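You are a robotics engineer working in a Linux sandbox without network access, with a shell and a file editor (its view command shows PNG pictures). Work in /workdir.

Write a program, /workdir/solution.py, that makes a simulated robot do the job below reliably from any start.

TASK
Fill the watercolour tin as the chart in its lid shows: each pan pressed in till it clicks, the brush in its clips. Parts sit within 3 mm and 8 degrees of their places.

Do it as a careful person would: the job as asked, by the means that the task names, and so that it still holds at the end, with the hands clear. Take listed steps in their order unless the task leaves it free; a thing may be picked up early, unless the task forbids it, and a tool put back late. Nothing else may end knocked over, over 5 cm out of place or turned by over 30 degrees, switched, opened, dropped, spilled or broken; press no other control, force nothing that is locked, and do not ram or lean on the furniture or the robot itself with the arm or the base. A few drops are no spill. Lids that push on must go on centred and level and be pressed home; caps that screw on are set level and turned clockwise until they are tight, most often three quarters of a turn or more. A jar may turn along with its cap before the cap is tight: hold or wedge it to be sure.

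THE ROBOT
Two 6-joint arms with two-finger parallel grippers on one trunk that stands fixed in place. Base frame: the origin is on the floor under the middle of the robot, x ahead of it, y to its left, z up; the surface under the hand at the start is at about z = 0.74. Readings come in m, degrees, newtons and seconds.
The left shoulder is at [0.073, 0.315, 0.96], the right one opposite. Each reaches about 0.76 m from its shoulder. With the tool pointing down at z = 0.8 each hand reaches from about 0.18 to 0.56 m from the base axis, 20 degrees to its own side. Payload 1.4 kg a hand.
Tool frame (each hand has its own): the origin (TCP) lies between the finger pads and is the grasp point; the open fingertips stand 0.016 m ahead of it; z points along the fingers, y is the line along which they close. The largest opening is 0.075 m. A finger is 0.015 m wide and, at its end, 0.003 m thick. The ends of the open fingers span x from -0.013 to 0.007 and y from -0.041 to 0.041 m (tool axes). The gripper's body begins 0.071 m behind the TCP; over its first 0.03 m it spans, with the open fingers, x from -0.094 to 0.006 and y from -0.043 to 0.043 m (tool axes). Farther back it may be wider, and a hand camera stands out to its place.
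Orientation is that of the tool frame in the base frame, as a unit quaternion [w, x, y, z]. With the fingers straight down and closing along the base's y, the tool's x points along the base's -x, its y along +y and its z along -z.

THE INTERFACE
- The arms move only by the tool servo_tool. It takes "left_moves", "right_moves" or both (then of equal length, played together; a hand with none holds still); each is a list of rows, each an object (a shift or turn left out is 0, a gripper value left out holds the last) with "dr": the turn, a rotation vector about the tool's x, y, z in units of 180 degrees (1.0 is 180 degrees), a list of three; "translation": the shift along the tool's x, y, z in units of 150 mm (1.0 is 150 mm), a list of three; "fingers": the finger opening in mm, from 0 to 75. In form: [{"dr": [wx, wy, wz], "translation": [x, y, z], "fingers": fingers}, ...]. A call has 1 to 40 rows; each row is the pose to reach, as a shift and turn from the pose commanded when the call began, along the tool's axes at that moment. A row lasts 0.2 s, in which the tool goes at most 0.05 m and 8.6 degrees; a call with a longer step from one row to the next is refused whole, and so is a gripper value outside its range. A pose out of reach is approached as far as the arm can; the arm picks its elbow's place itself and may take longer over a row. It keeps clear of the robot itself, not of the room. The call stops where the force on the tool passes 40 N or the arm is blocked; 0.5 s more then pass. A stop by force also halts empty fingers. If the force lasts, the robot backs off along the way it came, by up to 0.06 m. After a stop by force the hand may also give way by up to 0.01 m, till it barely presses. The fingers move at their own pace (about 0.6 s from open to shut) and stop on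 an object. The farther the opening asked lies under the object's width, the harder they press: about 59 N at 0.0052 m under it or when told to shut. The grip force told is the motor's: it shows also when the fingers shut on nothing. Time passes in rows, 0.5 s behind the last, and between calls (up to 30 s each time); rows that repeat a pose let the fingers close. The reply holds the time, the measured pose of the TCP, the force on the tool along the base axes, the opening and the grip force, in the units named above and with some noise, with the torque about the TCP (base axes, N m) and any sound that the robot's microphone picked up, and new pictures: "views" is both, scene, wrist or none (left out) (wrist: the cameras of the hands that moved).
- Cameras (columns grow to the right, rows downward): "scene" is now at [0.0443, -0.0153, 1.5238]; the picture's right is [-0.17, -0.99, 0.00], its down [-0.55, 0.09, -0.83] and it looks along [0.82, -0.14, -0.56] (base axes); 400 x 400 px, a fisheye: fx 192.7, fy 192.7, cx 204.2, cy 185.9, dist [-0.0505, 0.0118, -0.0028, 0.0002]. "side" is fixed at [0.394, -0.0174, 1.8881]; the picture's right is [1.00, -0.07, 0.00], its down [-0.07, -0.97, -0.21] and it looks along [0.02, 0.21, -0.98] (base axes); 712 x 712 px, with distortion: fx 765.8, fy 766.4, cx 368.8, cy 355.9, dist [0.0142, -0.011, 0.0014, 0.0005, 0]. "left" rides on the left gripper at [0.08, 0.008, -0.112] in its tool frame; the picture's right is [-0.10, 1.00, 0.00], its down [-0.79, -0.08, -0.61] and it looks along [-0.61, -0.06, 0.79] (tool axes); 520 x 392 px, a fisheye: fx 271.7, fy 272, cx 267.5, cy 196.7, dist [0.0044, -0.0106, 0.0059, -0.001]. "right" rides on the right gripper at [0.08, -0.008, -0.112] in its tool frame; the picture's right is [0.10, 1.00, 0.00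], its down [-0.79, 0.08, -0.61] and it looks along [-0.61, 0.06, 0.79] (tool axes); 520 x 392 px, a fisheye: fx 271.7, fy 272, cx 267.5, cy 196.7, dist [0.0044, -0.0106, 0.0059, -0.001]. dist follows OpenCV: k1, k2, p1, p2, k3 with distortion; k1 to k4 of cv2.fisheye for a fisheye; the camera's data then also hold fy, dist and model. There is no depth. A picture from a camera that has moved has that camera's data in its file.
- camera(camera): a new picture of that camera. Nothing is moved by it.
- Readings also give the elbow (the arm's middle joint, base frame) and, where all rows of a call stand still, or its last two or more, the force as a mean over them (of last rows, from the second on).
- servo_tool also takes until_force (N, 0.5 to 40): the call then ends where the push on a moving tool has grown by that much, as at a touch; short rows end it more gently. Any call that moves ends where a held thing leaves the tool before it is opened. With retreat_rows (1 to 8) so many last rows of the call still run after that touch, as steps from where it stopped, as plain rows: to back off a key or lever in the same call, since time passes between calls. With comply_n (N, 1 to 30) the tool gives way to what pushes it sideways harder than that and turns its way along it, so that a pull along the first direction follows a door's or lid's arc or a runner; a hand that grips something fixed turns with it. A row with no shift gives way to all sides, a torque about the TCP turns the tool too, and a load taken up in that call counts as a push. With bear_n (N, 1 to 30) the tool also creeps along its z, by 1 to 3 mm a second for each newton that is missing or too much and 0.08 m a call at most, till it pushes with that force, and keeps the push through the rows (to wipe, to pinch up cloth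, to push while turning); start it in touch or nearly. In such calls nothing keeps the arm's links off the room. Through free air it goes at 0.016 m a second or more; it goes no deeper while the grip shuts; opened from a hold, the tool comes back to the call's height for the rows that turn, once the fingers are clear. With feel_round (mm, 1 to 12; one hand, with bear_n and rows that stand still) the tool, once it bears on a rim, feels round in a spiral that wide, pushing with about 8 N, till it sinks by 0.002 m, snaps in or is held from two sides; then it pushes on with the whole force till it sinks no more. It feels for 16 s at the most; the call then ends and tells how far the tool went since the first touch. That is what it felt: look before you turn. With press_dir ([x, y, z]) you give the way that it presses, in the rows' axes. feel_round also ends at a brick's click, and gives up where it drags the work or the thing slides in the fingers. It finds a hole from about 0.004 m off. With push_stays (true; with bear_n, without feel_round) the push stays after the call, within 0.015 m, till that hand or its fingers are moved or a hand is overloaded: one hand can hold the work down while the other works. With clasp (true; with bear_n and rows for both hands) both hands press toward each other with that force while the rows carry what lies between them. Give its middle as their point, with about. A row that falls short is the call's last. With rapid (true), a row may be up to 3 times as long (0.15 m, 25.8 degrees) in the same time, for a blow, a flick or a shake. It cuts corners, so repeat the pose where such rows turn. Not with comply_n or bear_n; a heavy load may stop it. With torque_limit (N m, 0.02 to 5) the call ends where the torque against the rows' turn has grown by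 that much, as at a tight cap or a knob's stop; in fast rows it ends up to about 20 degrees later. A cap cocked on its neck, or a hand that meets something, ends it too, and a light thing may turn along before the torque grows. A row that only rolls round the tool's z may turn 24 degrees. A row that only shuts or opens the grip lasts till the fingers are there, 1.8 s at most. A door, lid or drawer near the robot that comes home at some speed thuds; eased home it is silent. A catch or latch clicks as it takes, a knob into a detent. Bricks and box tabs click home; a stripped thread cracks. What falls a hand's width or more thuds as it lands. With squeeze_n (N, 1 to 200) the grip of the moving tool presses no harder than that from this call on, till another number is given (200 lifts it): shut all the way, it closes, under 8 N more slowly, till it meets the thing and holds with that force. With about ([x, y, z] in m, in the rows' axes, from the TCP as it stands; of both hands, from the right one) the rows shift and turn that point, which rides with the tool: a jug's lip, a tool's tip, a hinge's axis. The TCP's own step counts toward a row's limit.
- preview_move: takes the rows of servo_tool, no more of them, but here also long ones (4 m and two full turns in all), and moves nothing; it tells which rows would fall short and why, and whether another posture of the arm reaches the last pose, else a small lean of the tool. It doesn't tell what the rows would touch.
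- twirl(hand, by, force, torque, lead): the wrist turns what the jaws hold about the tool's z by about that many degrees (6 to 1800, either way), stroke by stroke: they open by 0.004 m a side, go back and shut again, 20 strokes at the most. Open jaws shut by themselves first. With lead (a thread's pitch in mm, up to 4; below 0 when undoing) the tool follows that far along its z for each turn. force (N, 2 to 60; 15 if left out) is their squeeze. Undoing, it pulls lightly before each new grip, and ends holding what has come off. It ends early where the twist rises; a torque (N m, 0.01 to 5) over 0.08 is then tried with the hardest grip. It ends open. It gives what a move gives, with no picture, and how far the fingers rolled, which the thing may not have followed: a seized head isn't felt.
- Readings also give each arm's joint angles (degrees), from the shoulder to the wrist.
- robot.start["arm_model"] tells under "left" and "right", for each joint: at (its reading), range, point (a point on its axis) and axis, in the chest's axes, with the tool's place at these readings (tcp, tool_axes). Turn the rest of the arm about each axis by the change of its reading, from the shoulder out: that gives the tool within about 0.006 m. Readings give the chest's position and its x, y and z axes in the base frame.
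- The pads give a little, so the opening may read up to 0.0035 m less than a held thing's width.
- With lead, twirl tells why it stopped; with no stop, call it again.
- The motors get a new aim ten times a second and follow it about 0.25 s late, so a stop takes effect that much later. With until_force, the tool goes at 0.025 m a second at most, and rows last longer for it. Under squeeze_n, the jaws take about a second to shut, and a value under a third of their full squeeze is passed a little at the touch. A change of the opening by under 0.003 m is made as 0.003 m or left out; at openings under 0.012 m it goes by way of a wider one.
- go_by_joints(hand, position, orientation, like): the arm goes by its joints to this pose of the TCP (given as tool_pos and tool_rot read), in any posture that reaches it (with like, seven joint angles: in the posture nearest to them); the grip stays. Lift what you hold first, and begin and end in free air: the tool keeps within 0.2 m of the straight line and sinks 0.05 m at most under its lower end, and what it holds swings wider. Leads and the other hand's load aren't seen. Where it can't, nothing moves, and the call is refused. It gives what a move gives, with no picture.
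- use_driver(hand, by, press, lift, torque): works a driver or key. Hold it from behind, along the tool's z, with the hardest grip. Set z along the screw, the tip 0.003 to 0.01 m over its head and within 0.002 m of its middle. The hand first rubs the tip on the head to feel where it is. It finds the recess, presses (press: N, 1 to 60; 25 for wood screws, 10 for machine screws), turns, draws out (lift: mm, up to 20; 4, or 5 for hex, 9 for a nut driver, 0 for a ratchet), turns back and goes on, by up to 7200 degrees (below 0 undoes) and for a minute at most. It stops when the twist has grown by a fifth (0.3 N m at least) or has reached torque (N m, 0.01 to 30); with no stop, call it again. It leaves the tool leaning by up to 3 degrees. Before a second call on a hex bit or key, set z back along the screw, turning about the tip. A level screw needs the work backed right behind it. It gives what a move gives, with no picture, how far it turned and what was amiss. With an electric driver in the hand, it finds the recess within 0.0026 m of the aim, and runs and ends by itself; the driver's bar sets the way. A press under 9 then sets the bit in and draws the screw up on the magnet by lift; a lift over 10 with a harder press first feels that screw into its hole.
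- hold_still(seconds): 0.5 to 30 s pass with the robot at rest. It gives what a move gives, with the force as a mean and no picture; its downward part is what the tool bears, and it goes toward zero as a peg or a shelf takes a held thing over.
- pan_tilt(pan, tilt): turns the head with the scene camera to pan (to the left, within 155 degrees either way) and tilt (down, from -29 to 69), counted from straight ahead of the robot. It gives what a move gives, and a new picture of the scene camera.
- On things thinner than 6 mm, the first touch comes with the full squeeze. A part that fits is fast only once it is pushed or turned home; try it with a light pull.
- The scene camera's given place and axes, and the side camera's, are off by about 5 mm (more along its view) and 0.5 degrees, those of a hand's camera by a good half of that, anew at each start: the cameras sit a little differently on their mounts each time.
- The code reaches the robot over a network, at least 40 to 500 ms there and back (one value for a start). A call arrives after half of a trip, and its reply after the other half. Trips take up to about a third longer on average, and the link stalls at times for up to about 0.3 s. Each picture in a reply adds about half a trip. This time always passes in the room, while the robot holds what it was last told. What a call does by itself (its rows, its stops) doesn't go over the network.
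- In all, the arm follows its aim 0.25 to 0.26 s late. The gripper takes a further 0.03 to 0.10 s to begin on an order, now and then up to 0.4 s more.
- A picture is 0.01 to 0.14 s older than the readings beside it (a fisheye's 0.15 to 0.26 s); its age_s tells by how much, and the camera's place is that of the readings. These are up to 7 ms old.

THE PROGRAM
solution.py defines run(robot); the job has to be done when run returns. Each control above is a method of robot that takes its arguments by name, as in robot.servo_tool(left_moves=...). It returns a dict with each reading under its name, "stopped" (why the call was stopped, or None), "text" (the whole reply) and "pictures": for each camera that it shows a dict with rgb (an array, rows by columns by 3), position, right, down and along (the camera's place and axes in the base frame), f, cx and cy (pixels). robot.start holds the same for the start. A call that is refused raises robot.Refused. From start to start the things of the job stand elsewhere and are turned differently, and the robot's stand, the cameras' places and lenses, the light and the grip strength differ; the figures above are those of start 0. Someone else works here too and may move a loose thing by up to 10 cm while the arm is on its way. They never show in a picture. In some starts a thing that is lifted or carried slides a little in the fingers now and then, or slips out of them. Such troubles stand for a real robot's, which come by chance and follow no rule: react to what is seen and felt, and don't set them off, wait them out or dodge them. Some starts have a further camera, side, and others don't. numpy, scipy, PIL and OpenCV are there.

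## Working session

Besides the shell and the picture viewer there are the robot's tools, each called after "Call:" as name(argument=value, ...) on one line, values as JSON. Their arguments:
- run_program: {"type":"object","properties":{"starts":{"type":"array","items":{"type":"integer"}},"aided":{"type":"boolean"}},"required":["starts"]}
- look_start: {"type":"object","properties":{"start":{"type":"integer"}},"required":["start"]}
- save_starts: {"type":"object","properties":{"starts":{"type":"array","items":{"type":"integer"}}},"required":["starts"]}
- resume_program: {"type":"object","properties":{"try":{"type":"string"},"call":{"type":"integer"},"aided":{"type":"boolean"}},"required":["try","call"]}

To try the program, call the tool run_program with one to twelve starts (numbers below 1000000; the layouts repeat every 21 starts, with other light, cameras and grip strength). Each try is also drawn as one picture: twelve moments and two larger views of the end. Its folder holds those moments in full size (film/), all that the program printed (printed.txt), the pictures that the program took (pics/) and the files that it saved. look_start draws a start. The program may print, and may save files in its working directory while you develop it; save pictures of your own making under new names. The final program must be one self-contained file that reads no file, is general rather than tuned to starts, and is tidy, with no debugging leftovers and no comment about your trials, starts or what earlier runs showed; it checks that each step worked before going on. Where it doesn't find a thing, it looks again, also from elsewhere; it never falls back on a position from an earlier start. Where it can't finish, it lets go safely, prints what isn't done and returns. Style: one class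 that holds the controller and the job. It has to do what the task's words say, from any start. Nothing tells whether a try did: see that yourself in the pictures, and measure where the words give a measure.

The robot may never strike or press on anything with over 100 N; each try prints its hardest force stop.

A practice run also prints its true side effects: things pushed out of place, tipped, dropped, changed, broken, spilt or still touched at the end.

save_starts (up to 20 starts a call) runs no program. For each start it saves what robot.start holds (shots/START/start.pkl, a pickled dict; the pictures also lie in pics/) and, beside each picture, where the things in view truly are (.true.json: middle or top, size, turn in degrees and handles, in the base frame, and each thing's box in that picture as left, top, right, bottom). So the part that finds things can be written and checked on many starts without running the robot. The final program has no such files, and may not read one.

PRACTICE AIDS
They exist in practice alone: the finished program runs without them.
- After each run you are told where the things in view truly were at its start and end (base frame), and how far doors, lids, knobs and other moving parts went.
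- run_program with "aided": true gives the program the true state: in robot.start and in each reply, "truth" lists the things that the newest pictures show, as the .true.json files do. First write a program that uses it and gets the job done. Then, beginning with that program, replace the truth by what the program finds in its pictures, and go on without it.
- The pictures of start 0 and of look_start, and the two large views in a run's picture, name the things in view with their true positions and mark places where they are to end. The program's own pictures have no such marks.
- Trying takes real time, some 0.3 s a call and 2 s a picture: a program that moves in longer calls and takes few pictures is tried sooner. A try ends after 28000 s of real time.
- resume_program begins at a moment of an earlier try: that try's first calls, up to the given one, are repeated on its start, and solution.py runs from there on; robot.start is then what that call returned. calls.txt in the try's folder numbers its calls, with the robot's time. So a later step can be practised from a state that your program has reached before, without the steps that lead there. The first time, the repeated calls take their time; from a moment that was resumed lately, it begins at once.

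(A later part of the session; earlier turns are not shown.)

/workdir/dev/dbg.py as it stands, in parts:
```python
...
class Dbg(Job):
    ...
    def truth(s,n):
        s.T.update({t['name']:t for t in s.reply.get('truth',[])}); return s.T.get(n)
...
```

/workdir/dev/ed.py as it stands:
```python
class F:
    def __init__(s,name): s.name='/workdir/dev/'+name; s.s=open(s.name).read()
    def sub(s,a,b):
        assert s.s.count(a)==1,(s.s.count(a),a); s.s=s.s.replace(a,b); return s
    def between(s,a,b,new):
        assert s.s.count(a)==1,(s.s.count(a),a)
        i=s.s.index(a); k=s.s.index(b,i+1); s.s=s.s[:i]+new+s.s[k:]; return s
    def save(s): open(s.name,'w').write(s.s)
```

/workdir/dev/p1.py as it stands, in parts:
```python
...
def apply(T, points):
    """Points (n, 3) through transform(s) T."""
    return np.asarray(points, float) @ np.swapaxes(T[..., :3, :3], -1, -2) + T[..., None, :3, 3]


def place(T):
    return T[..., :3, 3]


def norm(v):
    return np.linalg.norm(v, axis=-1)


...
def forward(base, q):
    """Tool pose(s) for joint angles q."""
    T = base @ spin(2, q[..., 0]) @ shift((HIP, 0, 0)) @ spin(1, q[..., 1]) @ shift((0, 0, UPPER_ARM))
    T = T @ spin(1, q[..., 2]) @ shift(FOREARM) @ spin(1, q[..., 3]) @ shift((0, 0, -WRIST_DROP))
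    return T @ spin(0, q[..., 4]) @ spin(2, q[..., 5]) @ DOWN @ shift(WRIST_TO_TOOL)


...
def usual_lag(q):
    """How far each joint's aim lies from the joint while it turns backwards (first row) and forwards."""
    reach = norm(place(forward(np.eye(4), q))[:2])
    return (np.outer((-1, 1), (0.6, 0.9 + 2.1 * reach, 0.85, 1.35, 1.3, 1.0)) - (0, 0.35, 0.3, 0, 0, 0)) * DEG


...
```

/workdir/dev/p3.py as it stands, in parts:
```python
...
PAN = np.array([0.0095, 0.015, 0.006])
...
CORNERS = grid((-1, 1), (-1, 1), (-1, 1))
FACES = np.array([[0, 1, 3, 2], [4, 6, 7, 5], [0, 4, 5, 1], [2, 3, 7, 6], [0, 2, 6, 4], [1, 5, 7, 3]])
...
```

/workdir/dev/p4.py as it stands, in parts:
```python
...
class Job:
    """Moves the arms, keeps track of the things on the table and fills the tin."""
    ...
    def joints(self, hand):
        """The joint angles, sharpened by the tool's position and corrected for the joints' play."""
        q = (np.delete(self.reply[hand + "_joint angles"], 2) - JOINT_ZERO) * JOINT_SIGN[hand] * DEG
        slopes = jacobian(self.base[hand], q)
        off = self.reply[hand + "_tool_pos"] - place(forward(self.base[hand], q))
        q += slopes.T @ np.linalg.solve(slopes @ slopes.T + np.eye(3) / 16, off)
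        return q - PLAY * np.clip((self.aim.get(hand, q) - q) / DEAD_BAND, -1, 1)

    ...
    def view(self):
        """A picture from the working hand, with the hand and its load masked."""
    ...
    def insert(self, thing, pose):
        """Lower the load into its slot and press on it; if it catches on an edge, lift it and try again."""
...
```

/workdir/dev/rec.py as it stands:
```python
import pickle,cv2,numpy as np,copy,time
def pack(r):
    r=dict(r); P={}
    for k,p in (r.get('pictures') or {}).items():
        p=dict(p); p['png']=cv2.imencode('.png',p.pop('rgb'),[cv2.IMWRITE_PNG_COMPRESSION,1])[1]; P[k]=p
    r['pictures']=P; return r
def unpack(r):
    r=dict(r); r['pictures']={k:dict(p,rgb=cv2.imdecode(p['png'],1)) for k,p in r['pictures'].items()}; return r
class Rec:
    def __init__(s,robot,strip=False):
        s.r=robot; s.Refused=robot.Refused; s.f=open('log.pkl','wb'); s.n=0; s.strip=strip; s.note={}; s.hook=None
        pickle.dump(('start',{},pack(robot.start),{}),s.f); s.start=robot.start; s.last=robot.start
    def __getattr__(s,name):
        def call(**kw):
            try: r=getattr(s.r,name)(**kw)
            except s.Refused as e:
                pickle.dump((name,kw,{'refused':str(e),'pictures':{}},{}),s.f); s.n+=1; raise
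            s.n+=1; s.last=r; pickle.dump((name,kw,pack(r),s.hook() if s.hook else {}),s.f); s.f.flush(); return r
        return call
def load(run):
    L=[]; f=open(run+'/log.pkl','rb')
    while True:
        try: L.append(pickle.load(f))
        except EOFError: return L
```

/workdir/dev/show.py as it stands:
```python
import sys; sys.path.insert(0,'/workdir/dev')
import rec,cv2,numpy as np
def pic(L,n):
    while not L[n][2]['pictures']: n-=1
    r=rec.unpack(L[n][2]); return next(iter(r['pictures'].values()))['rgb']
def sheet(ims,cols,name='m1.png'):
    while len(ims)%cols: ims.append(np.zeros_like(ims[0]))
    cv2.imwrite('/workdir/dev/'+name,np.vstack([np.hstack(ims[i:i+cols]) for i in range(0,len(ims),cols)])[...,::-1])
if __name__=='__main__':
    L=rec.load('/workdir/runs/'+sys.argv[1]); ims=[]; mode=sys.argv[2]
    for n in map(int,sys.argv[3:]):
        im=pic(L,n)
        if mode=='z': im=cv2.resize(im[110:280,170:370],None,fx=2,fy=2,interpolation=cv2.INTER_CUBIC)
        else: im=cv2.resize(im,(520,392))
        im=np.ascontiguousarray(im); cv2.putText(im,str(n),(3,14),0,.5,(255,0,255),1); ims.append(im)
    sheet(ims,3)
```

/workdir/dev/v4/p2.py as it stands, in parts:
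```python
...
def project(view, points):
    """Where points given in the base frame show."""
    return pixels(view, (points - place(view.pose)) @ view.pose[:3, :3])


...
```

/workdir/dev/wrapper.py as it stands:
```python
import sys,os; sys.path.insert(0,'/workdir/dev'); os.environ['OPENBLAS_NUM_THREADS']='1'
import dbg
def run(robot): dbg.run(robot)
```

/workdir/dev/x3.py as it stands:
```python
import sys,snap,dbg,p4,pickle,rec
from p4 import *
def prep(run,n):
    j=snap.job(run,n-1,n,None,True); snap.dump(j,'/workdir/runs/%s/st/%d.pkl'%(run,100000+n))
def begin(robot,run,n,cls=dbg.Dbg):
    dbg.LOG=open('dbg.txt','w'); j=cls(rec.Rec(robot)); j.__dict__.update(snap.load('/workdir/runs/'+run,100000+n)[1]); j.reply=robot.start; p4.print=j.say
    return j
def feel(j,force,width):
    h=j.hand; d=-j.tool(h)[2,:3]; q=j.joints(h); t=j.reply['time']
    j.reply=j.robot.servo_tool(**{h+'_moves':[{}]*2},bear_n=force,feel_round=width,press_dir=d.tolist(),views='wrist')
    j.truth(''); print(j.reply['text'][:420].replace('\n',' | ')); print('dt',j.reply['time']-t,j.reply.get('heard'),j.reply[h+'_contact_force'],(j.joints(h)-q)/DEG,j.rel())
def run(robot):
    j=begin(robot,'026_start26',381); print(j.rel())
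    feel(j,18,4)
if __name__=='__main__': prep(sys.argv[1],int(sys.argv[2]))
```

Call:
run_program(starts=[21,26,28,22], aided=true)

```text
start 21: the program ran to its end; ended at 1212 s after 490 calls; force stops 0; side effects: none; picture: runs/028_start21/film.png
truly, at the start (base frame, m): watercolour tin middle [0.527, 0.088, 0.746], turned -85.0 degrees; travel brush middle [0.476, -0.12, 0.762], turned -90.0 degrees; gamboge pan middle [0.467, 0.23, 0.754], turned -91.0 degrees; cadmium pan middle [0.622, -0.039, 0.746], turned 25.0 degrees; crimson pan middle [0.606, 0.304, 0.754], turned 168.0 degrees; mauve pan middle [0.61, -0.154, 0.754], turned -4.0 degrees; cobalt pan middle [0.453, 0.346, 0.751], turned 128.0 degrees; viridian pan middle [0.546, 0.358, 0.754], turned 85.0 degrees; umber pan middle [0.517, -0.163, 0.754], turned 36.0 degrees; lampblack pan middle [0.525, 0.258, 0.754], turned -85.0 degrees; pan board middle [0.538, 0.3, 0.744], turned -90.0 degrees; turquoise pan middle [0.575, 0.25, 0.754], turned -90.0 degrees; watercolour tin lid middle [0.597, 0.094, 0.795], turned to 112.0 degrees (shut 0.0, open 112.0); brush board middle [0.538, -0.12, 0.751], turned -90.0 degrees; rose pan middle [0.568, -0.101, 0.754], turned -90.0 degrees
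truly, at the end (base frame, m): watercolour tin middle [0.527, 0.091, 0.746], turned -85.0 degrees; travel brush middle [0.497, 0.089, 0.752], turned -85.0 degrees; gamboge pan middle [0.527, 0.169, 0.751], turned -85.0 degrees; cadmium pan middle [0.53, 0.147, 0.751], turned 96.0 degrees; crimson pan middle [0.532, 0.125, 0.751], turned 96.0 degrees; mauve pan middle [0.534, 0.103, 0.751], turned 96.0 degrees; cobalt pan middle [0.536, 0.081, 0.751], turned -85.0 degrees; viridian pan middle [0.538, 0.059, 0.751], turned -85.0 degrees; umber pan middle [0.54, 0.037, 0.751], turned -85.0 degrees; lampblack pan middle [0.542, 0.015, 0.751], turned -85.0 degrees; pan board middle [0.538, 0.3, 0.744], turned -90.0 degrees
truly, parts that move: watercolour tin lid turns from 0 (shut) to 112 (open) degrees: 112 at the start, 110.3 to 112 on the way, 111.1 at the end
seated [0, 1, 2, 3, 4, 5, 6, 7, 8] tries [2 2 1 2 2 1 2 1 2]

start 26: the program ran to its end; ended at 1811 s after 665 calls; force stops 0; side effects: none; picture: runs/028_start26/film.png
truly, at the start (base frame, m): watercolour tin middle [0.44, 0.035, 0.746], turned 176.0 degrees; travel brush middle [0.426, -0.17, 0.762], turned -90.0 degrees; gamboge pan middle [0.443, 0.281, 0.754], turned 19.0 degrees; cadmium pan middle [0.574, -0.105, 0.75], turned 157.0 degrees; crimson pan middle [0.495, 0.345, 0.749], turned -54.0 degrees; mauve pan middle [0.579, -0.23, 0.749], turned -5.0 degrees; cobalt pan middle [0.424, 0.197, 0.754], turned 78.0 degrees; viridian pan middle [0.569, 0.301, 0.753], turned 85.0 degrees; umber pan middle [0.473, -0.227, 0.754], turned -42.0 degrees; lampblack pan middle [0.406, 0.33, 0.751], turned 127.0 degrees; pan board middle [0.489, 0.257, 0.744], turned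 -91.0 degrees; turquoise pan middle [0.526, 0.206, 0.754], turned -91.0 degrees; watercolour tin lid middle [0.435, -0.036, 0.795], turned to 112.0 degrees (shut 0.0, open 112.0); brush board middle [0.488, -0.17, 0.751], turned -90.0 degrees; rose pan middle [0.518, -0.151, 0.754], turned -90.0 degrees
truly, at the end (base frame, m): watercolour tin middle [0.439, 0.034, 0.746], turned 176.0 degrees; travel brush middle [0.426, -0.17, 0.762], turned -90.0 degrees; gamboge pan middle [0.515, 0.022, 0.751], turned -5.0 degrees; cadmium pan middle [0.574, -0.105, 0.75], turned 157.0 degrees; crimson pan middle [0.495, 0.345, 0.749], turned -54.0 degrees; mauve pan middle [0.324, 0.158, 0.746], turned -90.0 degrees; cobalt pan middle [0.427, 0.027, 0.751], turned 176.0 degrees; viridian pan middle [0.406, 0.029, 0.751], turned -3.0 degrees; umber pan middle [0.384, 0.03, 0.751], turned -3.0 degrees; lampblack pan middle [0.362, 0.031, 0.751], turned 176.0 degrees; pan board middle [0.489, 0.257, 0.744], turned -91.0 degrees; turquoise pan middle [0.526, 0.207, 0.754], turned -91.0 degrees; brush board middle [0.488, -0.17, 0.751], turned -90.0 degrees
truly, parts that move: watercolour tin lid turns from 0 (shut) to 112 (open) degrees: 112 at the start, 112 to 112 on the way, 112 at the end; paper table etching paper drawer slides from 0 (shut) to 381 (open) mm: 0 at the start, 0 to 0 on the way, 0 at the end
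seated [0, 4, 5, 6, 7] tries [ 2 16 11  0  1  2  1  2  0]

start 28: the program ran to its end; ended at 1167 s after 477 calls; force stops 0; side effects: none; picture: runs/028_start28/film.png
truly, at the start (base frame, m): watercolour tin middle [0.52, 0.076, 0.746], turned 11.0 degrees; travel brush middle [0.476, -0.17, 0.762], turned -90.0 degrees; gamboge pan middle [0.448, 0.31, 0.746], turned -173.0 degrees; cadmium pan middle [0.522, -0.23, 0.754], turned 43.0 degrees; crimson pan middle [0.52, 0.335, 0.746], turned 89.0 degrees; mauve pan middle [0.622, -0.222, 0.751], turned -122.0 degrees; cobalt pan middle [0.558, 0.256, 0.754], turned -159.0 degrees; viridian pan middle [0.611, 0.255, 0.754], turned 132.0 degrees; umber pan middle [0.544, -0.096, 0.754], turned 47.0 degrees; lampblack pan middle [0.522, 0.202, 0.754], turned -108.0 degrees; watercolour tin lid middle [0.507, 0.146, 0.795], turned to 112.0 degrees (shut 0.0, open 112.0); pan board middle [0.538, 0.25, 0.744], turned -90.0 degrees; turquoise pan middle [0.575, 0.2, 0.754], turned -90.0 degrees; brush board middle [0.538, -0.17, 0.751], turned -90.0 degrees; rose pan middle [0.568, -0.151, 0.754], turned -90.0 degrees
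truly, at the end (base frame, m): watercolour tin middle [0.517, 0.079, 0.746], turned 11.0 degrees; travel brush middle [0.523, 0.049, 0.752], turned 11.0 degrees; gamboge pan middle [0.439, 0.072, 0.751], turned -169.0 degrees; cadmium pan middle [0.461, 0.077, 0.751], turned 11.0 degrees; crimson pan middle [0.483, 0.081, 0.751], turned 11.0 degrees; mauve pan middle [0.504, 0.085, 0.751], turned 10.0 degrees; cobalt pan middle [0.526, 0.089, 0.751], turned -169.0 degrees; viridian pan middle [0.548, 0.093, 0.751], turned -169.0 degrees; umber pan middle [0.569, 0.097, 0.751], turned 10.0 degrees; lampblack pan middle [0.591, 0.101, 0.751], turned -169.0 degrees; pan board middle [0.538, 0.25, 0.744], turned -90.0 degrees
truly, parts that move: watercolour tin lid turns from 0 (shut) to 112 (open) degrees: 112 at the start, 112 to 112 on the way, 112 at the end
seated [0, 1, 2, 3, 4, 5, 6, 7, 8] tries [1 2 1 2 1 1 2 3 5]

start 22: the program ran to its end; ended at 1855 s after 633 calls; force stops 0; side effects: none; picture: runs/028_start22/film.png
truly, at the start (base frame, m): watercolour tin middle [0.519, -0.097, 0.746], turned 23.0 degrees; travel brush middle [0.476, -0.27, 0.762], turned -90.0 degrees; gamboge pan middle [0.503, 0.223, 0.754], turned 170.0 degrees; cadmium pan middle [0.524, -0.328, 0.754], turned 145.0 degrees; crimson pan middle [0.485, 0.064, 0.751], turned -137.0 degrees; mauve pan middle [0.582, -0.302, 0.754], turned -59.0 degrees; cobalt pan middle [0.482, 0.13, 0.754], turned -88.0 degrees; viridian pan middle [0.575, 0.218, 0.754], turned 1.0 degrees; umber pan middle [0.533, -0.208, 0.754], turned -104.0 degrees; lampblack pan middle [0.456, 0.234, 0.75], turned -133.0 degrees; brush board middle [0.538, -0.27, 0.751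], turned -90.0 degrees; rose pan middle [0.568, -0.251, 0.754], turned -90.0 degrees
truly, at the end (base frame, m): watercolour tin middle [0.515, -0.097, 0.746], turned 23.0 degrees; travel brush middle [0.476, -0.27, 0.762], turned -90.0 degrees; gamboge pan middle [0.441, -0.12, 0.751], turned -157.0 degrees; cadmium pan middle [0.461, -0.111, 0.751], turned -157.0 degrees; crimson pan middle [0.481, -0.103, 0.751], turned -156.0 degrees; mauve pan middle [0.5, -0.094, 0.754], turned 23.0 degrees; cobalt pan middle [0.522, -0.085, 0.751], turned 23.0 degrees; viridian pan middle [0.542, -0.077, 0.751], turned 23.0 degrees; umber pan middle [0.562, -0.068, 0.751], turned -157.0 degrees; lampblack pan middle [0.582, -0.059, 0.751], turned -157.0 degrees; brush board middle [0.538, -0.27, 0.751], turned -90.0 degrees; rose pan middle [0.568, -0.251, 0.754], turned -90.0 degrees
truly, parts that move: watercolour tin lid turns from 0 (shut) to 112 (open) degrees: 112 at the start, 111.9 to 112 on the way, 112 at the end
seated [0, 1, 2, 4, 5, 6, 7] tries [ 2  1  2 11  2  2  1  5  0]
```

```bash
cd /workdir; cat > dev/lg.sh <<'EOF'
#!/bin/bash
# lg.sh RUN [from [to]] [extra-show-regex]
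r=$1; a=${2:-0}; b=${3:-99999}; hide=${4:-"settle|  load|  line|  meas|   F |RECOVER|  plan|  sink|  held"}
awk -v a=$a -v b=$b '($1+0>=a && $1+0<=b)' /workdir/runs/$r/dbg.txt | grep -v -E "$hide" | cut -c1-170
EOF
chmod +x dev/lg.sh; dev/lg.sh 028_start22 | head -120
```

```text
 16   tin moved [ 13.2 -10.8   0. ]
 48 edge 0.687 tin [520.  -97.9  22.8] chart [0 1 2 3 4 5 6 7] 19.984691694680734 cpu 17
 48 left [-0.4  0.4  0.7  2.3  0.6 -1.   0.1 -0.5 -0.  12.5  0.8  1.1]
 48 right [ 0.   0.6 -0.2  1.6  0.5  0.2 -0.3 -0.4  0.   5.9 -1.1  0.9]
 48 pur4:31(584,-301) bro3:16(535,-207) pin4:27(570,-251) ora3:11(526,-328) red5:27(487,64) gre4:32(581,216) tur3:20(576,102) yel3:23(506,224) blu3:23(485,131) bla2:9(455
 48 HANDLE gamboge pan t=134 err [2.8 0.7 0.4] tilt 1/0
 69   no tin False
 69   review err [-2.7  1.2 -0.3] tilt 0/0 False
 69   left gamboge pan true [-13.8 189.7  -5. ] yaw -23 tilt 0
 69 HANDLE gamboge pan t=198 err [-2.7  1.2 -0.3] tilt 0/0
 96    heard snap
 98   DONE gamboge pan true [-0.1 -0.8  0. ] yaw 0 tilt 0
 98 HANDLE cadmium pan t=278 err [2.  0.3 0.1] tilt 0/0
122    heard snap
124   DONE cadmium pan true [1.1 0.2 0. ] yaw 0 tilt 0
124 HANDLE mauve pan t=347 err [0.8 0.2 0.3] tilt 0/0
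170   review err [-0.1  0.5  0. ] tilt 0/0 True
170   left mauve pan true [ 0.2 -0.7  1. ] yaw 0 tilt 0
170 HANDLE mauve pan t=488 err [-0.1  0.5  0. ] tilt 0/0
172   stock [ 413.7 -142.7  987.9] ['pur(502,-98)']
194   review err [-1.2 -1.3 -0. ] tilt 0/0 False
194   left mauve pan true [-180.7  -37.9   -5. ] yaw -53 tilt 0
194 HANDLE mauve pan t=559 err [-1.2 -1.3 -0. ] tilt 0/0
198 A step failed: the thing is not where it was
200 HANDLE umber pan t=573 err [ 2.2 -0.9  0.2] tilt 0/0
226    heard snap
228   DONE umber pan true [-0.8 -1.1  0. ] yaw -1 tilt 0
228 HANDLE crimson pan t=653 err [-2.9  0.3 -1. ] tilt 19/18
249   no tin False
256   no tin False
256   review err [-2.   1.3 -0.1] tilt 0/0 False
256   left crimson pan true [-58.7 190.1  -5. ] yaw -23 tilt 0
256 HANDLE crimson pan t=739 err [-2.   1.3 -0.1] tilt 0/0
284    heard snap
286   DONE crimson pan true [-0.6 -0.7  0. ] yaw 0 tilt 0
286 HANDLE cobalt pan t=822 err [ 0.3  0.6 -0.1] tilt 0/0
310   review err [-1.5  0.1 -0.6] tilt 0/0 False
310   left cobalt pan true [-99.7 192.1  -5. ] yaw 6 tilt 0
310 HANDLE cobalt pan t=892 err [-1.5  0.1 -0.6] tilt 0/0
339    heard snap
341   DONE cobalt pan true [-0.3 -1.1  0. ] yaw 0 tilt 0
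341 HANDLE viridian pan t=977 err [ 2.5  1.2 -7.8] tilt 0/0
369   review err [-2.2  0.7 -0.6] tilt 0/0 False
369   left viridian pan true [-123.4  190.6   -5. ] yaw 5 tilt 0
369 HANDLE viridian pan t=1060 err [-2.2  0.7 -0.6] tilt 0/0
398    heard snap
400   DONE viridian pan true [-0.3 -0.6  0. ] yaw 0 tilt 0
400 HANDLE lampblack pan t=1152 err [-1.4  2.3 -3.7] tilt 0/20
405 A step failed: the thing is not where it was, or has another colour
407 HANDLE mauve pan t=1170 err [136.8 498.5   3.3] tilt 158/0
409 A step failed: the thing is not where it was, or has another colour
411 HANDLE lampblack pan t=1180 err [-2.   2.2 -3.9] tilt 0/20
413 A step failed: the thing is not where it was, or has another colour
415 HANDLE mauve pan t=1191 err [137.7 499.3   3.8] tilt 157/0
434   stock [ 349.8 -331.8 1011.1] ['pur(318,-267)']
445   gone yellow [ 358.8 -199.7  756.1]
445   stock [ 358.  -278.3  999. ] ['yel(350,-178)']
445   review err [-1.2 -2.7  0.1] tilt 0/0 False
445   left mauve pan true [-235.6  -85.3   -5. ] yaw -54 tilt 0
445 HANDLE lampblack pan t=1300 err [-0.2 -5.4  8.3] tilt 180/180
458   no tin False
470   no tin False
470   review err [-0.3 -2.6  0.8] tilt 90/90 False
470   left lampblack pan true [-269.8 -150.5   -2. ] yaw -83 tilt 90
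470 HANDLE lampblack pan t=1388 err [-0.3 -2.6  0.8] tilt 90/90
495   review err [-1.2 -2.8 -0.1] tilt 0/0 False
495   left lampblack pan true [-234.3  -51.5   -5. ] yaw -53 tilt 0
495 HANDLE lampblack pan t=1463 err [-1.2 -2.8 -0.1] tilt 0/0
520    heard snap
522   DONE lampblack pan true [-0.5  0.3  0. ] yaw 0 tilt 0
522 HANDLE mauve pan t=1539 err [-1.7 -3.2  0.1] tilt 0/0
552   review err [-0.8 -2.5  5.7] tilt 17/14 False
552   left mauve pan true [-1.6  0.1  2. ] yaw 0 tilt 14
552 HANDLE mauve pan t=1619 err [-0.8 -2.5  5.7] tilt 17/14
564 A step failed: the thing lies otherwise than it seemed
566 HANDLE mauve pan t=1662 err [-1.2  1.3  6.4] tilt 21/14
579 A step failed: the thing lies otherwise than it seemed
581 HANDLE mauve pan t=1708 err [-2. -1.  2.] tilt 0/14
593 A step failed: the thing lies otherwise than it seemed
595 HANDLE mauve pan t=1748 err [ 1.3 -0.2  6. ] tilt 22/14
608 A step failed: the thing lies otherwise than it seemed
610 HANDLE mauve pan t=1792 err [-0.2 -0.6  0.9] tilt 0/14
612   POKE true [-1.6  0.1  2. ] yaw 0 tilt 14
632   review err [ 0.2 -2.   8.1] tilt 33/10 False
632   left mauve pan true [-1.6  0.1  3. ] yaw 0 tilt 10
632 TIME LIMIT
633 Not in place: purple pan, brush
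633 t=1855 cpu 136
```

```bash
cd /workdir; dev/lg.sh 028_start22 124 200 "settle"; python dev/show.py 028_start22 z 172 174 176 196 198 554 556 557 560
```

```text
124   DONE cadmium pan true [1.1 0.2 0. ] yaw 0 tilt 0
124 HANDLE mauve pan t=347 err [0.8 0.2 0.3] tilt 0/0
127   plan right final 2.3 pitch 10 w 30 up 1.00 [ 25.  59. -26. -44.  -0.  -3.]
129   meas True err [ 1.9 -1.2  0.1] tilt 0/0 misfit 0.052
131   line 10 n2 [1.7 0.4] z 10.6 [-0.2  0.9 -0. ]
132   meas True err [ 2.5 -1.   0.1] tilt 0/0 misfit 0.045
134   line 4 n2 [0.8 0.6] z 6.4 [-0.4  0.9 -0.2]
136   sink n2 [-2.6  1.  -2.1] 
140   line 4 n4 [0.9 0.1] z 6.0 [-0.3  1.2 -0.1]
141   sink n1 [-0.3  0.3 -1.9] 
148   line 4 n7 [ 0.8 -0.5] z 6.2 [-0.9  0.3  0.1]
149   sink n1 [-1.6  0.6 -3.6] 
150   held [-0.3  0.  14.5] gap 0.029
150   plan right final 1.7 pitch 10 w 30 up 1.00 [ 25.  59. -26. -44.  -0.  -3.]
153   load [-0.3  0.5 15.4] turn [ 0.   1.9 -0. ] true [ 1.4 -0.3 13.5] tilt 5/3
153   plan right final 1.8 pitch 12 w 30 up 1.00 [ 25.  57. -22. -48.  -1.  -3.]
155   load [-0.3  0.5 14.8] turn [ 0. -0. -0.] true [ 0.6  1.1 13.2] tilt 1/1
157   line 16 n2 [-0.1  0.3] z 17.3 [ 0.6  0.6 -0.1]
158   load [-0.3  0.5 14.8] turn [ 0. -0. -0.] true [ 0.9  0.4 13.8] tilt 1/1
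159   line 8 n1 [ 0.2 -0.8] z 11.0 [ 0.4  0.5 -0.1]
160   load [-0.3  0.5 14.5] turn [ 0.  -0.9 -0. ] true [ 0.9  1.  13.8] tilt 2/1
163   line 8 n3 [0.5 0.6] z 8.3 [ 0.6  1.2 -0. ]
166   sink n3 [1.1 1.  1.8] true [0.6 0.3 3. ] yaw -1 tilt 1
170   review err [-0.1  0.5  0. ] tilt 0/0 True
170   left mauve pan true [ 0.2 -0.7  1. ] yaw 0 tilt 0
170 HANDLE mauve pan t=488 err [-0.1  0.5  0. ] tilt 0/0
172   stock [ 413.7 -142.7  987.9] ['pur(502,-98)']
172   plan right stop 7.4 pitch 15 w 30 up 1.00 [  1.  27.  33. -70. -13. -60.]
174   meas True err [-1.3  0.2  2.2] tilt 0/0 misfit 0.144
174   plan right stop 6.6 pitch 5 w 30 up 1.00 [ 15.  29.  31. -65.  -4. -46.]
177   meas True err [-1.2 -2.6  2.2] tilt 0/0 misfit 0.174
179   line 10 n2 [-0.8 -0.2] z 11.7 [-0.2 -0.4 -0.2]
180   meas True err [-0.8 -0.7  2.1] tilt 0/0 misfit 0.095
182   line 4 n2 [-0.2  0.7] z 2.2 [ 0.7 -0.4 -0.3]
183   sink n1 [0.3 1.8 1.7] 
184   held [ 1.7 -0.  19.1] gap 0.0287
184   plan right stop 5.6 pitch 5 w 30 up 1.00 [ 16.  29.  31. -65.  -4. -46.]
187   load [ 1.3 -0.5 20.3] turn [ 0.  2. -0.] true [ 0.3  0.6 20.8] tilt 7/5
187   plan right stop 5.7 pitch 7 w 30 up 1.00 [ 16.  27.  33. -67.  -5. -46.]
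189   line 8 n1 [-2.9 -0. ] z 8.4 [-0.  -0.5 -0. ]
190   sink n1 [-5.6 -0.5  0.8] true [-180.7  -37.9   -4. ] yaw -53 tilt 2
194   review err [-1.2 -1.3 -0. ] tilt 0/0 False
194   left mauve pan true [-180.7  -37.9   -5. ] yaw -53 tilt 0
194 HANDLE mauve pan t=559 err [-1.2 -1.3 -0. ] tilt 0/0
196   plan right final 1.6 pitch 5 w 30 up 1.00 [ 25.  65. -39. -33.  -0.  -3.]
198   meas False err [33.5 63.4  0. ] tilt 0/0 misfit 0.081
198 A step failed: the thing is not where it was
198 RECOVER
200 HANDLE umber pan t=573 err [ 2.2 -0.9  0.2] tilt 0/0
```

View /workdir/dev/m1.png

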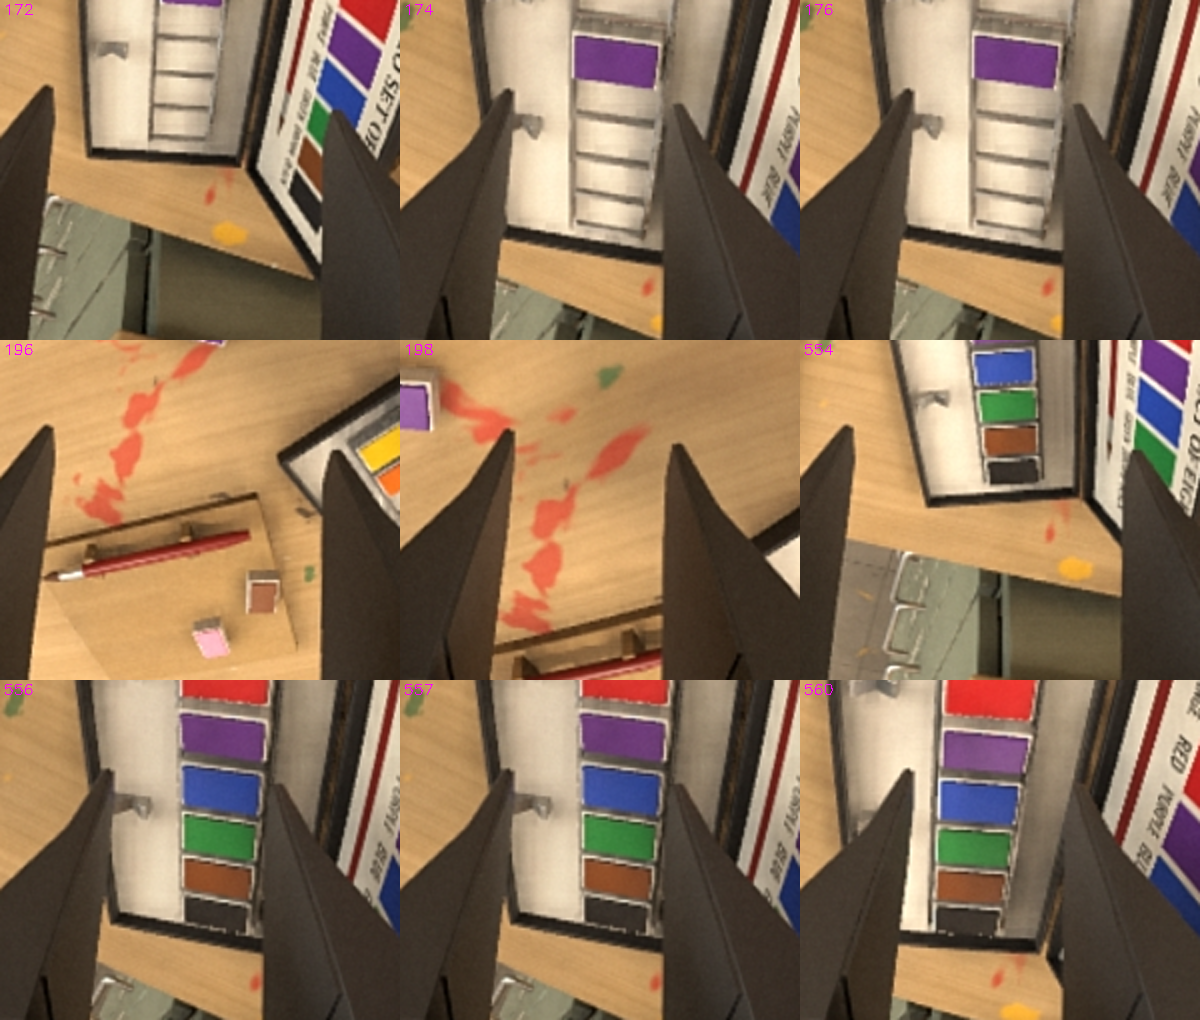

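```bash
cd /workdir; dev/lg.sh 028_start22 522 552 "settle"; cat > dev/s1.py <<'EOF'
"""show the sightings of the pans near a true pan after replaying up to a call: run:call:name"""
import sys,snap,dbg,p4
from p4 import *
from show import sheet
def box(im,v,pose,col,s,o):
    u=(project(v,apply(pose,CORNERS*PAN))-o+.5)*s-.5
    for k,f in enumerate(FACES): cv2.polylines(im,[np.round(u[f]*16).astype(np.int32)],True,(0,255,0) if k==5 else col,1,cv2.LINE_AA,4)
def crop(v,poses,at,r=30):
    o=np.round(project(v,at)).astype(int)-(r,r); k=260/(2*r)
    im=cv2.warpAffine((v.rgb*(.6+.4*v.free[...,None])).astype(np.uint8),np.array([[k,0,(-o[0]+.5)*k-.5],[0,k,(-o[1]+.5)*k-.5]]),(260,260),flags=cv2.INTER_CUBIC)
    raw=im.copy()
    for p in poses: box(im,v,p,(255,0,255),k,o)
    return np.vstack([raw,im])
if __name__=='__main__':
    ims=[]
    for a in sys.argv[1:]:
        run,n,slot=a.split(':'); j=snap.job(run,int(n),None,None,True); j.slot=int(slot); t=j.truth(dbg.PN[j.slot]); print(a,t['centre'],t['yaw'],t['tilt'])
        for p in j.pans:
            if norm(place(p.pose)-t['centre'])<.025:
                print(' pan',j.err(p.pose),p.colour-p.colour.min())
                for s in p.sightings:
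                    print('    ',j.err(s.pose),'misfit %.3f cost %.2f shown %.2f str %.2f d %.2f'%(s.misfit,s.cost,s.shown,s.straight,norm(place(s.pose)-place(s.view.pose))),s.colour)
                    ims.append(crop(s.view,[s.pose],place(s.pose),int(7.5/norm(place(s.pose)-place(s.view.pose)))))
    sheet(ims,min(len(ims),6))
EOF
cd dev; OPENBLAS_NUM_THREADS=1 python s1.py 028_start22:415:7
```

```text
522   DONE lampblack pan true [-0.5  0.3  0. ] yaw 0 tilt 0
522 HANDLE mauve pan t=1539 err [-1.7 -3.2  0.1] tilt 0/0
525   plan right final 1.7 pitch 5 w 30 up 1.00 [ 25.  65. -39. -33.  -0.  -3.]
527   meas True err [-0.3 -2.7  0.2] tilt 0/0 misfit 0.050
528   line 11 n1 [0.2 1.8] z 10.7 [-0.7  0.6 -0. ]
529   meas True err [-0.6 -2.6  0.1] tilt 0/0 misfit 0.039
530   line 4 n1 [0.2 0.5] z 3.8 [-0.1  0.5  0.2]
531   sink n1 [ 1.1 -0.   0.7] 
532   held [ 1.6 -0.  18.2] gap 0.029
532   plan right final 1.6 pitch 5 w 30 up 1.00 [ 25.  66. -40. -32.  -0.  -3.]
535   load [ 1.1  0.2 16.8] turn [ 0.  -2.6 -0. ] true [ 0.7 -2.1 16.5] tilt 3/1
535   plan right final 2.2 pitch 2 w 30 up 1.00 [ 26.  70. -48. -26.  -0.  -2.]
537   load [ 1.1  0.1 16.5] turn [ 0.  -3.3 -0. ] true [ 0.3 -0.1 16.9] tilt 0/3
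539   line 16 n2 [ 0.6 -0.5] z 15.9 [0.7 0.5 0. ]
540   load [ 1.   0.1 17.9] turn [-0.   0.2  0. ] true [ 0.3  1.1 17.2] tilt 3/3
541   line 8 n1 [-0.3  0.4] z 7.7 [ 0.8  0.2 -0.2]
542   load [ 1.   0.2 17.9] turn [-0.   0.2  0. ] true [ 0.6  0.3 17.7] tilt 1/1
542   line 8 n0 [-0.4 -0.1] z 6.9 [ 0.5  0.1 -0.1]
544   sink n2 [-1.9 -0.7  1.7] true [-2.9 -0.4  4. ] yaw 0 tilt 1
545    F [-6.5, -3.2, 11.9] press 0.7695 true [-2.9 -0.4  4. ] yaw 0 tilt 1
546    F [-5.4, -2.8, 17.5] press 0.7684 true [-2.9 -0.4  4. ] yaw 0 tilt 1
547    F [-1.3, -0.3, 20.2] press 0.7674 true [-2.9 -0.4  4. ] yaw 0 tilt 1
548    F [-1.3, 0.0, 3.0] press 0.772 true [-2.9 -0.4  4. ] yaw 0 tilt 1
552   review err [-0.8 -2.5  5.7] tilt 17/14 False
552   left mauve pan true [-1.6  0.1  2. ] yaw 0 tilt 14
552 HANDLE mauve pan t=1619 err [-0.8 -2.5  5.7] tilt 17/14
028_start22:415:7 [0.456, 0.234, 0.75] -133.0 20
 pan err [ 0.7  1.3 -0.2] tilt 157/20 [0. 0. 0. 0. 0. 0. 0. 0. 0. 0.]
     err [ 1.1  2.7 -6. ] tilt 157/20 misfit 0.081 cost -1.97 shown 1.04 str 0.91 d 0.28 [0. 0. 0. 0. 0. 0. 0. 0. 0. 0.]
     err [-3.5  3.6  2.3] tilt 0/20 misfit 0.124 cost -2.06 shown 1.05 str 0.92 d 0.27 [7.4 8.  7.5 5.5 5.7 4.9 4.9 0.  6.9 5.4]
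     err [-2.2  2.5  3.9] tilt 0/20 misfit 0.277 cost -1.27 shown 1.05 str 0.82 d 0.25 [2.8 3.1 2.9 2.4 2.4 2.1 1.7 0.  2.6 2.3]
     err [ 1.8  2.3 -8.8] tilt 158/20 misfit 0.049 cost -2.45 shown 1.04 str 0.88 d 0.28 [0. 0. 0. 0. 0. 0. 0. 0. 0. 0.]
     err [-0.4  0.4  1.2] tilt 141/20 misfit 0.217 cost -1.00 shown 1.05 str 0.87 d 0.26 [0. 0. 0. 0. 0. 0. 0. 0. 0. 0.]
     err [ 2.5  2.8 -7.7] tilt 157/20 misfit 0.055 cost -2.34 shown 1.04 str 0.87 d 0.27 [0. 0. 0. 0. 0. 0. 0. 0. 0. 0.]
```

View /workdir/dev/m1.png

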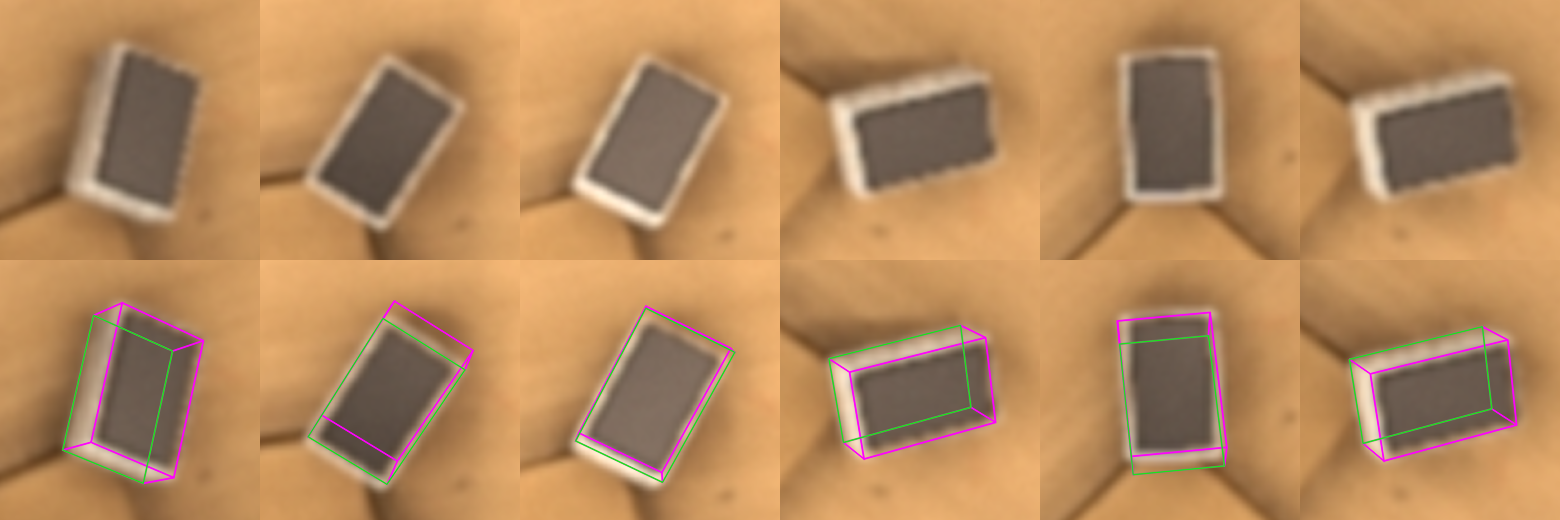

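```bash
cd /workdir/dev; OPENBLAS_NUM_THREADS=1 python x3.py 028_start22 544; cat > /tmp/e.py <<'EOF'
import sys; sys.path.insert(0,'/workdir/dev')
from ed import F
F('x3.py').sub("begin(robot,'026_start26',381)","begin(robot,'028_start22',544)").sub("feel(j,18,4)","feel(j,18,3)").save()
EOF
python /tmp/e.py; cat > ../solution.py <<'EOF'
import sys,os; sys.path.insert(0,'/workdir/dev'); os.environ['OPENBLAS_NUM_THREADS']='1'
import x3
def run(robot): x3.run(robot)
EOF
sed -n 543,547p ../runs/028_start22/calls.txt | cut -c1-120
```

```text
543 1600.5 s servo_tool
544 1602.7 s servo_tool
545 1604.7 s servo_tool
546 1606.7 s servo_tool
547 1608.6 s servo_tool
```

Call:
resume_program(try="028_start22", call=544, aided=true)

```text
start 22: the program ran to its end; ended at 1610 s after 1 calls; force stops 0; side effects: wc pan purple is still touched; picture: runs/029_start22/film.png
truly, at the start (base frame, m): watercolour tin middle [0.519, -0.097, 0.746], turned 23.0 degrees; travel brush middle [0.476, -0.27, 0.762], turned -90.0 degrees; gamboge pan middle [0.503, 0.223, 0.754], turned 170.0 degrees; cadmium pan middle [0.524, -0.328, 0.754], turned 145.0 degrees; crimson pan middle [0.485, 0.064, 0.751], turned -137.0 degrees; mauve pan middle [0.582, -0.302, 0.754], turned -59.0 degrees; cobalt pan middle [0.482, 0.13, 0.754], turned -88.0 degrees; viridian pan middle [0.575, 0.218, 0.754], turned 1.0 degrees; umber pan middle [0.533, -0.208, 0.754], turned -104.0 degrees; lampblack pan middle [0.456, 0.234, 0.75], turned -133.0 degrees; brush board middle [0.538, -0.27, 0.751], turned -90.0 degrees; rose pan middle [0.568, -0.251, 0.754], turned -90.0 degrees
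truly, at the end (base frame, m): watercolour tin middle [0.514, -0.097, 0.746], turned 23.0 degrees; travel brush middle [0.476, -0.27, 0.762], turned -90.0 degrees; gamboge pan middle [0.441, -0.12, 0.751], turned -157.0 degrees; cadmium pan middle [0.461, -0.111, 0.751], turned -157.0 degrees; crimson pan middle [0.481, -0.103, 0.751], turned -156.0 degrees; mauve pan middle [0.501, -0.094, 0.751], turned 23.0 degrees; cobalt pan middle [0.521, -0.085, 0.751], turned 23.0 degrees; viridian pan middle [0.542, -0.077, 0.751], turned 23.0 degrees; umber pan middle [0.562, -0.068, 0.751], turned -157.0 degrees; lampblack pan middle [0.582, -0.059, 0.751], turned -157.0 degrees; watercolour tin lid middle [0.487, -0.032, 0.795], turned to 112.0 degrees (shut 0.0, open 112.0); rose pan middle [0.568, -0.251, 0.754], turned -90.0 degrees; brush board middle [0.538, -0.27, 0.751], turned -90.0 degrees; turquoise pan middle [0.575, 0.1, 0.754], turned -90.0 degrees; pan board middle [0.538, 0.15, 0.744], turned -90.0 degrees; etching paper middle [0.82, 0.09, 0.85], its own corners [[0.745, -0.005, 0.85], [0.895, -0.005, 0.85], [0.895, 0.185, 0.85], [0.745, 0.185, 0.85]], 100% lying open
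truly, parts that move: watercolour tin lid turns from 0 (shut) to 112 (open) degrees: 112 at the start, 111.9 to 112 on the way, 112 at the end
true [-2.9 -0.4  4. ] yaw 0 tilt 1
time: 1610.0 | left_tool_pos: [0.2378, 0.4645, 0.9724] | left_tool_rot: [-0.001, -0.37, 0.929, 0.009] | left_contact_force: [-0.9, 0.3, 0.4] | left_mean force: [0.14, 0.07, 0.0] | left_moment: [0.02, 0.0, -0.04] | left_finger_gap: 0.0748 | left_finger_force: 0.0 | left_joint angles: [-42.3, 2.9, 0.0, 103.3, 73.6, 91.0, 1.1] | left_elbow: [0.0849, 0.3229, 1.2241] | right_tool_pos: [0.5017, -0.0895, 0.7681] | right_tool_rot: [0.058, -0.198,
dt 7.2999999999999545 snap [0.3, -0.8, 2.1] [ 0.1  0.9 -1.  -0.  -0.1  0. ] true [ 0.2 -0.7  0. ] yaw 0 tilt 1
```

```bash
cd /workdir; cp dev/wrapper.py solution.py; cat > dev/s2.py <<'EOF'
import sys,rec
from p4 import *
np.set_printoptions(suppress=True,linewidth=200,precision=2)
rows=[]
for run in sys.argv[1:]:
    L=rec.load('/workdir/runs/'+run); J=Job(SimpleNamespace(start=L[0][2]))
    for line in open('/workdir/runs/%s/dbg.txt'%run):
        w=line.split()
        if len(w)>2 and w[1]=='sink' and w[2]!='n0':
            n=int(w[0]); k=int(w[2][1:]); out=[]
            for i in range(n-k+1,n+2):
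                x=L[i][3]; h=x['hand']; J.reply=L[i-1][2]; J.aim=x['qc']; out.append((J.joints(h)[1]/DEG,x['qc'][h][1]/DEG))
            out=np.array(out); q=J.joints(h); r=norm(place(forward(np.eye(4),q))[:2]); lag=usual_lag(q)[1,1]/DEG
            z=float(line.split('[')[1].split(']')[0].split()[2])
            rows.append((r,run[-2:],h[0],n,'true' in line,z,lag,out))
for r in sorted(rows,key=lambda r:(r[1],r[2],r[0])):
    if not r[4]: print('%.2f %s %s %3d z%5.1f usual %.2f'%(r[0],r[1],r[2],r[3],r[5],r[6]),'lag',r[7][1:,1]-r[7][1:,0],'moved',np.diff(r[7][:,0]))
EOF
cd dev; python s2.py 028_start22 028_start21
```

```text
0.32 21 l 162 z  1.3 usual 1.23 lag [1.4] moved [0.51]
0.40 21 l 139 z  1.4 usual 1.38 lag [1.57 1.64] moved [0.51 0.1 ]
0.41 21 l  57 z -1.8 usual 1.41 lag [1.64 1.26] moved [0.04 0.55]
0.41 21 l 466 z -0.5 usual 1.42 lag [1.63 1.79 1.59] moved [0.29 0.01 0.37]
0.41 21 l 290 z -0.4 usual 1.42 lag [1.62 1.44] moved [0.37 0.34]
0.41 21 l 346 z  0.5 usual 1.42 lag [1.81 1.56] moved [0.12 0.41]
0.44 21 l 407 z -0.2 usual 1.48 lag [1.81 1.53] moved [0.05 0.45]
0.46 21 l 226 z  0.2 usual 1.52 lag [1.51] moved [0.69]
0.48 21 l  96 z  2.5 usual 1.57 lag [1.85 2.02 2.18 2.27 2.47] moved [ 0.58  0.    0.01  0.07 -0.03]
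0.49 21 l 192 z  1.1 usual 1.58 lag [1.59] moved [0.54]
0.55 21 l 109 z -0.3 usual 1.70 lag [2.17 1.87] moved [-0.19  0.46]
0.45 21 r 438 z -2.7 usual 1.50 lag [1.9  1.95 1.43] moved [0.25 0.12 0.69]
0.45 21 r 441 z  1.4 usual 1.50 lag [1.59] moved [0.39]
0.48 21 r 383 z  1.0 usual 1.55 lag [1.89 1.76] moved [0.42 0.3 ]
0.57 21 r 324 z  2.0 usual 1.74 lag [2.08] moved [0.08]
0.62 21 r 265 z  2.4 usual 1.86 lag [2.05 2.22 2.37 2.34 2.33] moved [0.19 0.01 0.02 0.2  0.18]
0.45 22 l  57 z  1.2 usual 1.49 lag [1.65] moved [0.49]
0.46 22 l 299 z  0.0 usual 1.51 lag [1.9  2.05 1.81] moved [0.19 0.02 0.42]
0.48 22 l 245 z -0.7 usual 1.57 lag [1.79 1.63] moved [0.24 0.33]
0.52 22 l 357 z  1.5 usual 1.65 lag [1.99 2.04] moved [0.12 0.12]
0.26 22 r 531 z  0.7 usual 1.10 lag [1.14] moved [0.75]
0.31 22 r 454 z -0.1 usual 1.21 lag [1.19] moved [0.99]
0.33 22 r 484 z  1.3 usual 1.25 lag [1.47 1.63 1.81 1.95 2.07] moved [ 0.59  0.01 -0.01  0.03  0.05]
0.34 22 r 503 z -0.8 usual 1.27 lag [1.05] moved [0.68]
0.46 22 r 267 z -0.3 usual 1.52 lag [1.81 1.61] moved [0.16 0.37]
0.46 22 r 381 z  1.1 usual 1.52 lag [1.62] moved [0.27]
0.46 22 r  80 z  1.7 usual 1.52 lag [1.67] moved [0.32]
0.46 22 r 324 z -0.7 usual 1.52 lag [1.91 2.01 1.77] moved [0.05 0.07 0.41]
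0.47 22 r 107 z  0.9 usual 1.53 lag [1.59] moved [0.25]
0.48 22 r 208 z  1.7 usual 1.56 lag [1.72] moved [0.31]
0.49 22 r 624 z  3.2 usual 1.58 lag [2.22 2.36 1.97 2.14 2.32] moved [ 0.3   0.04  0.56  0.   -0.02]
0.49 22 r 183 z  1.7 usual 1.58 lag [1.72] moved [0.07]
0.52 22 r 136 z -2.1 usual 1.65 lag [2.11 2.2 ] moved [0.23 0.08]
0.52 22 r 149 z -3.6 usual 1.65 lag [1.7] moved [0.6]
0.52 22 r 141 z -1.9 usual 1.65 lag [1.9] moved [0.38]
0.67 22 r 430 z  0.7 usual 1.95 lag [2.16] moved [0.31]
```

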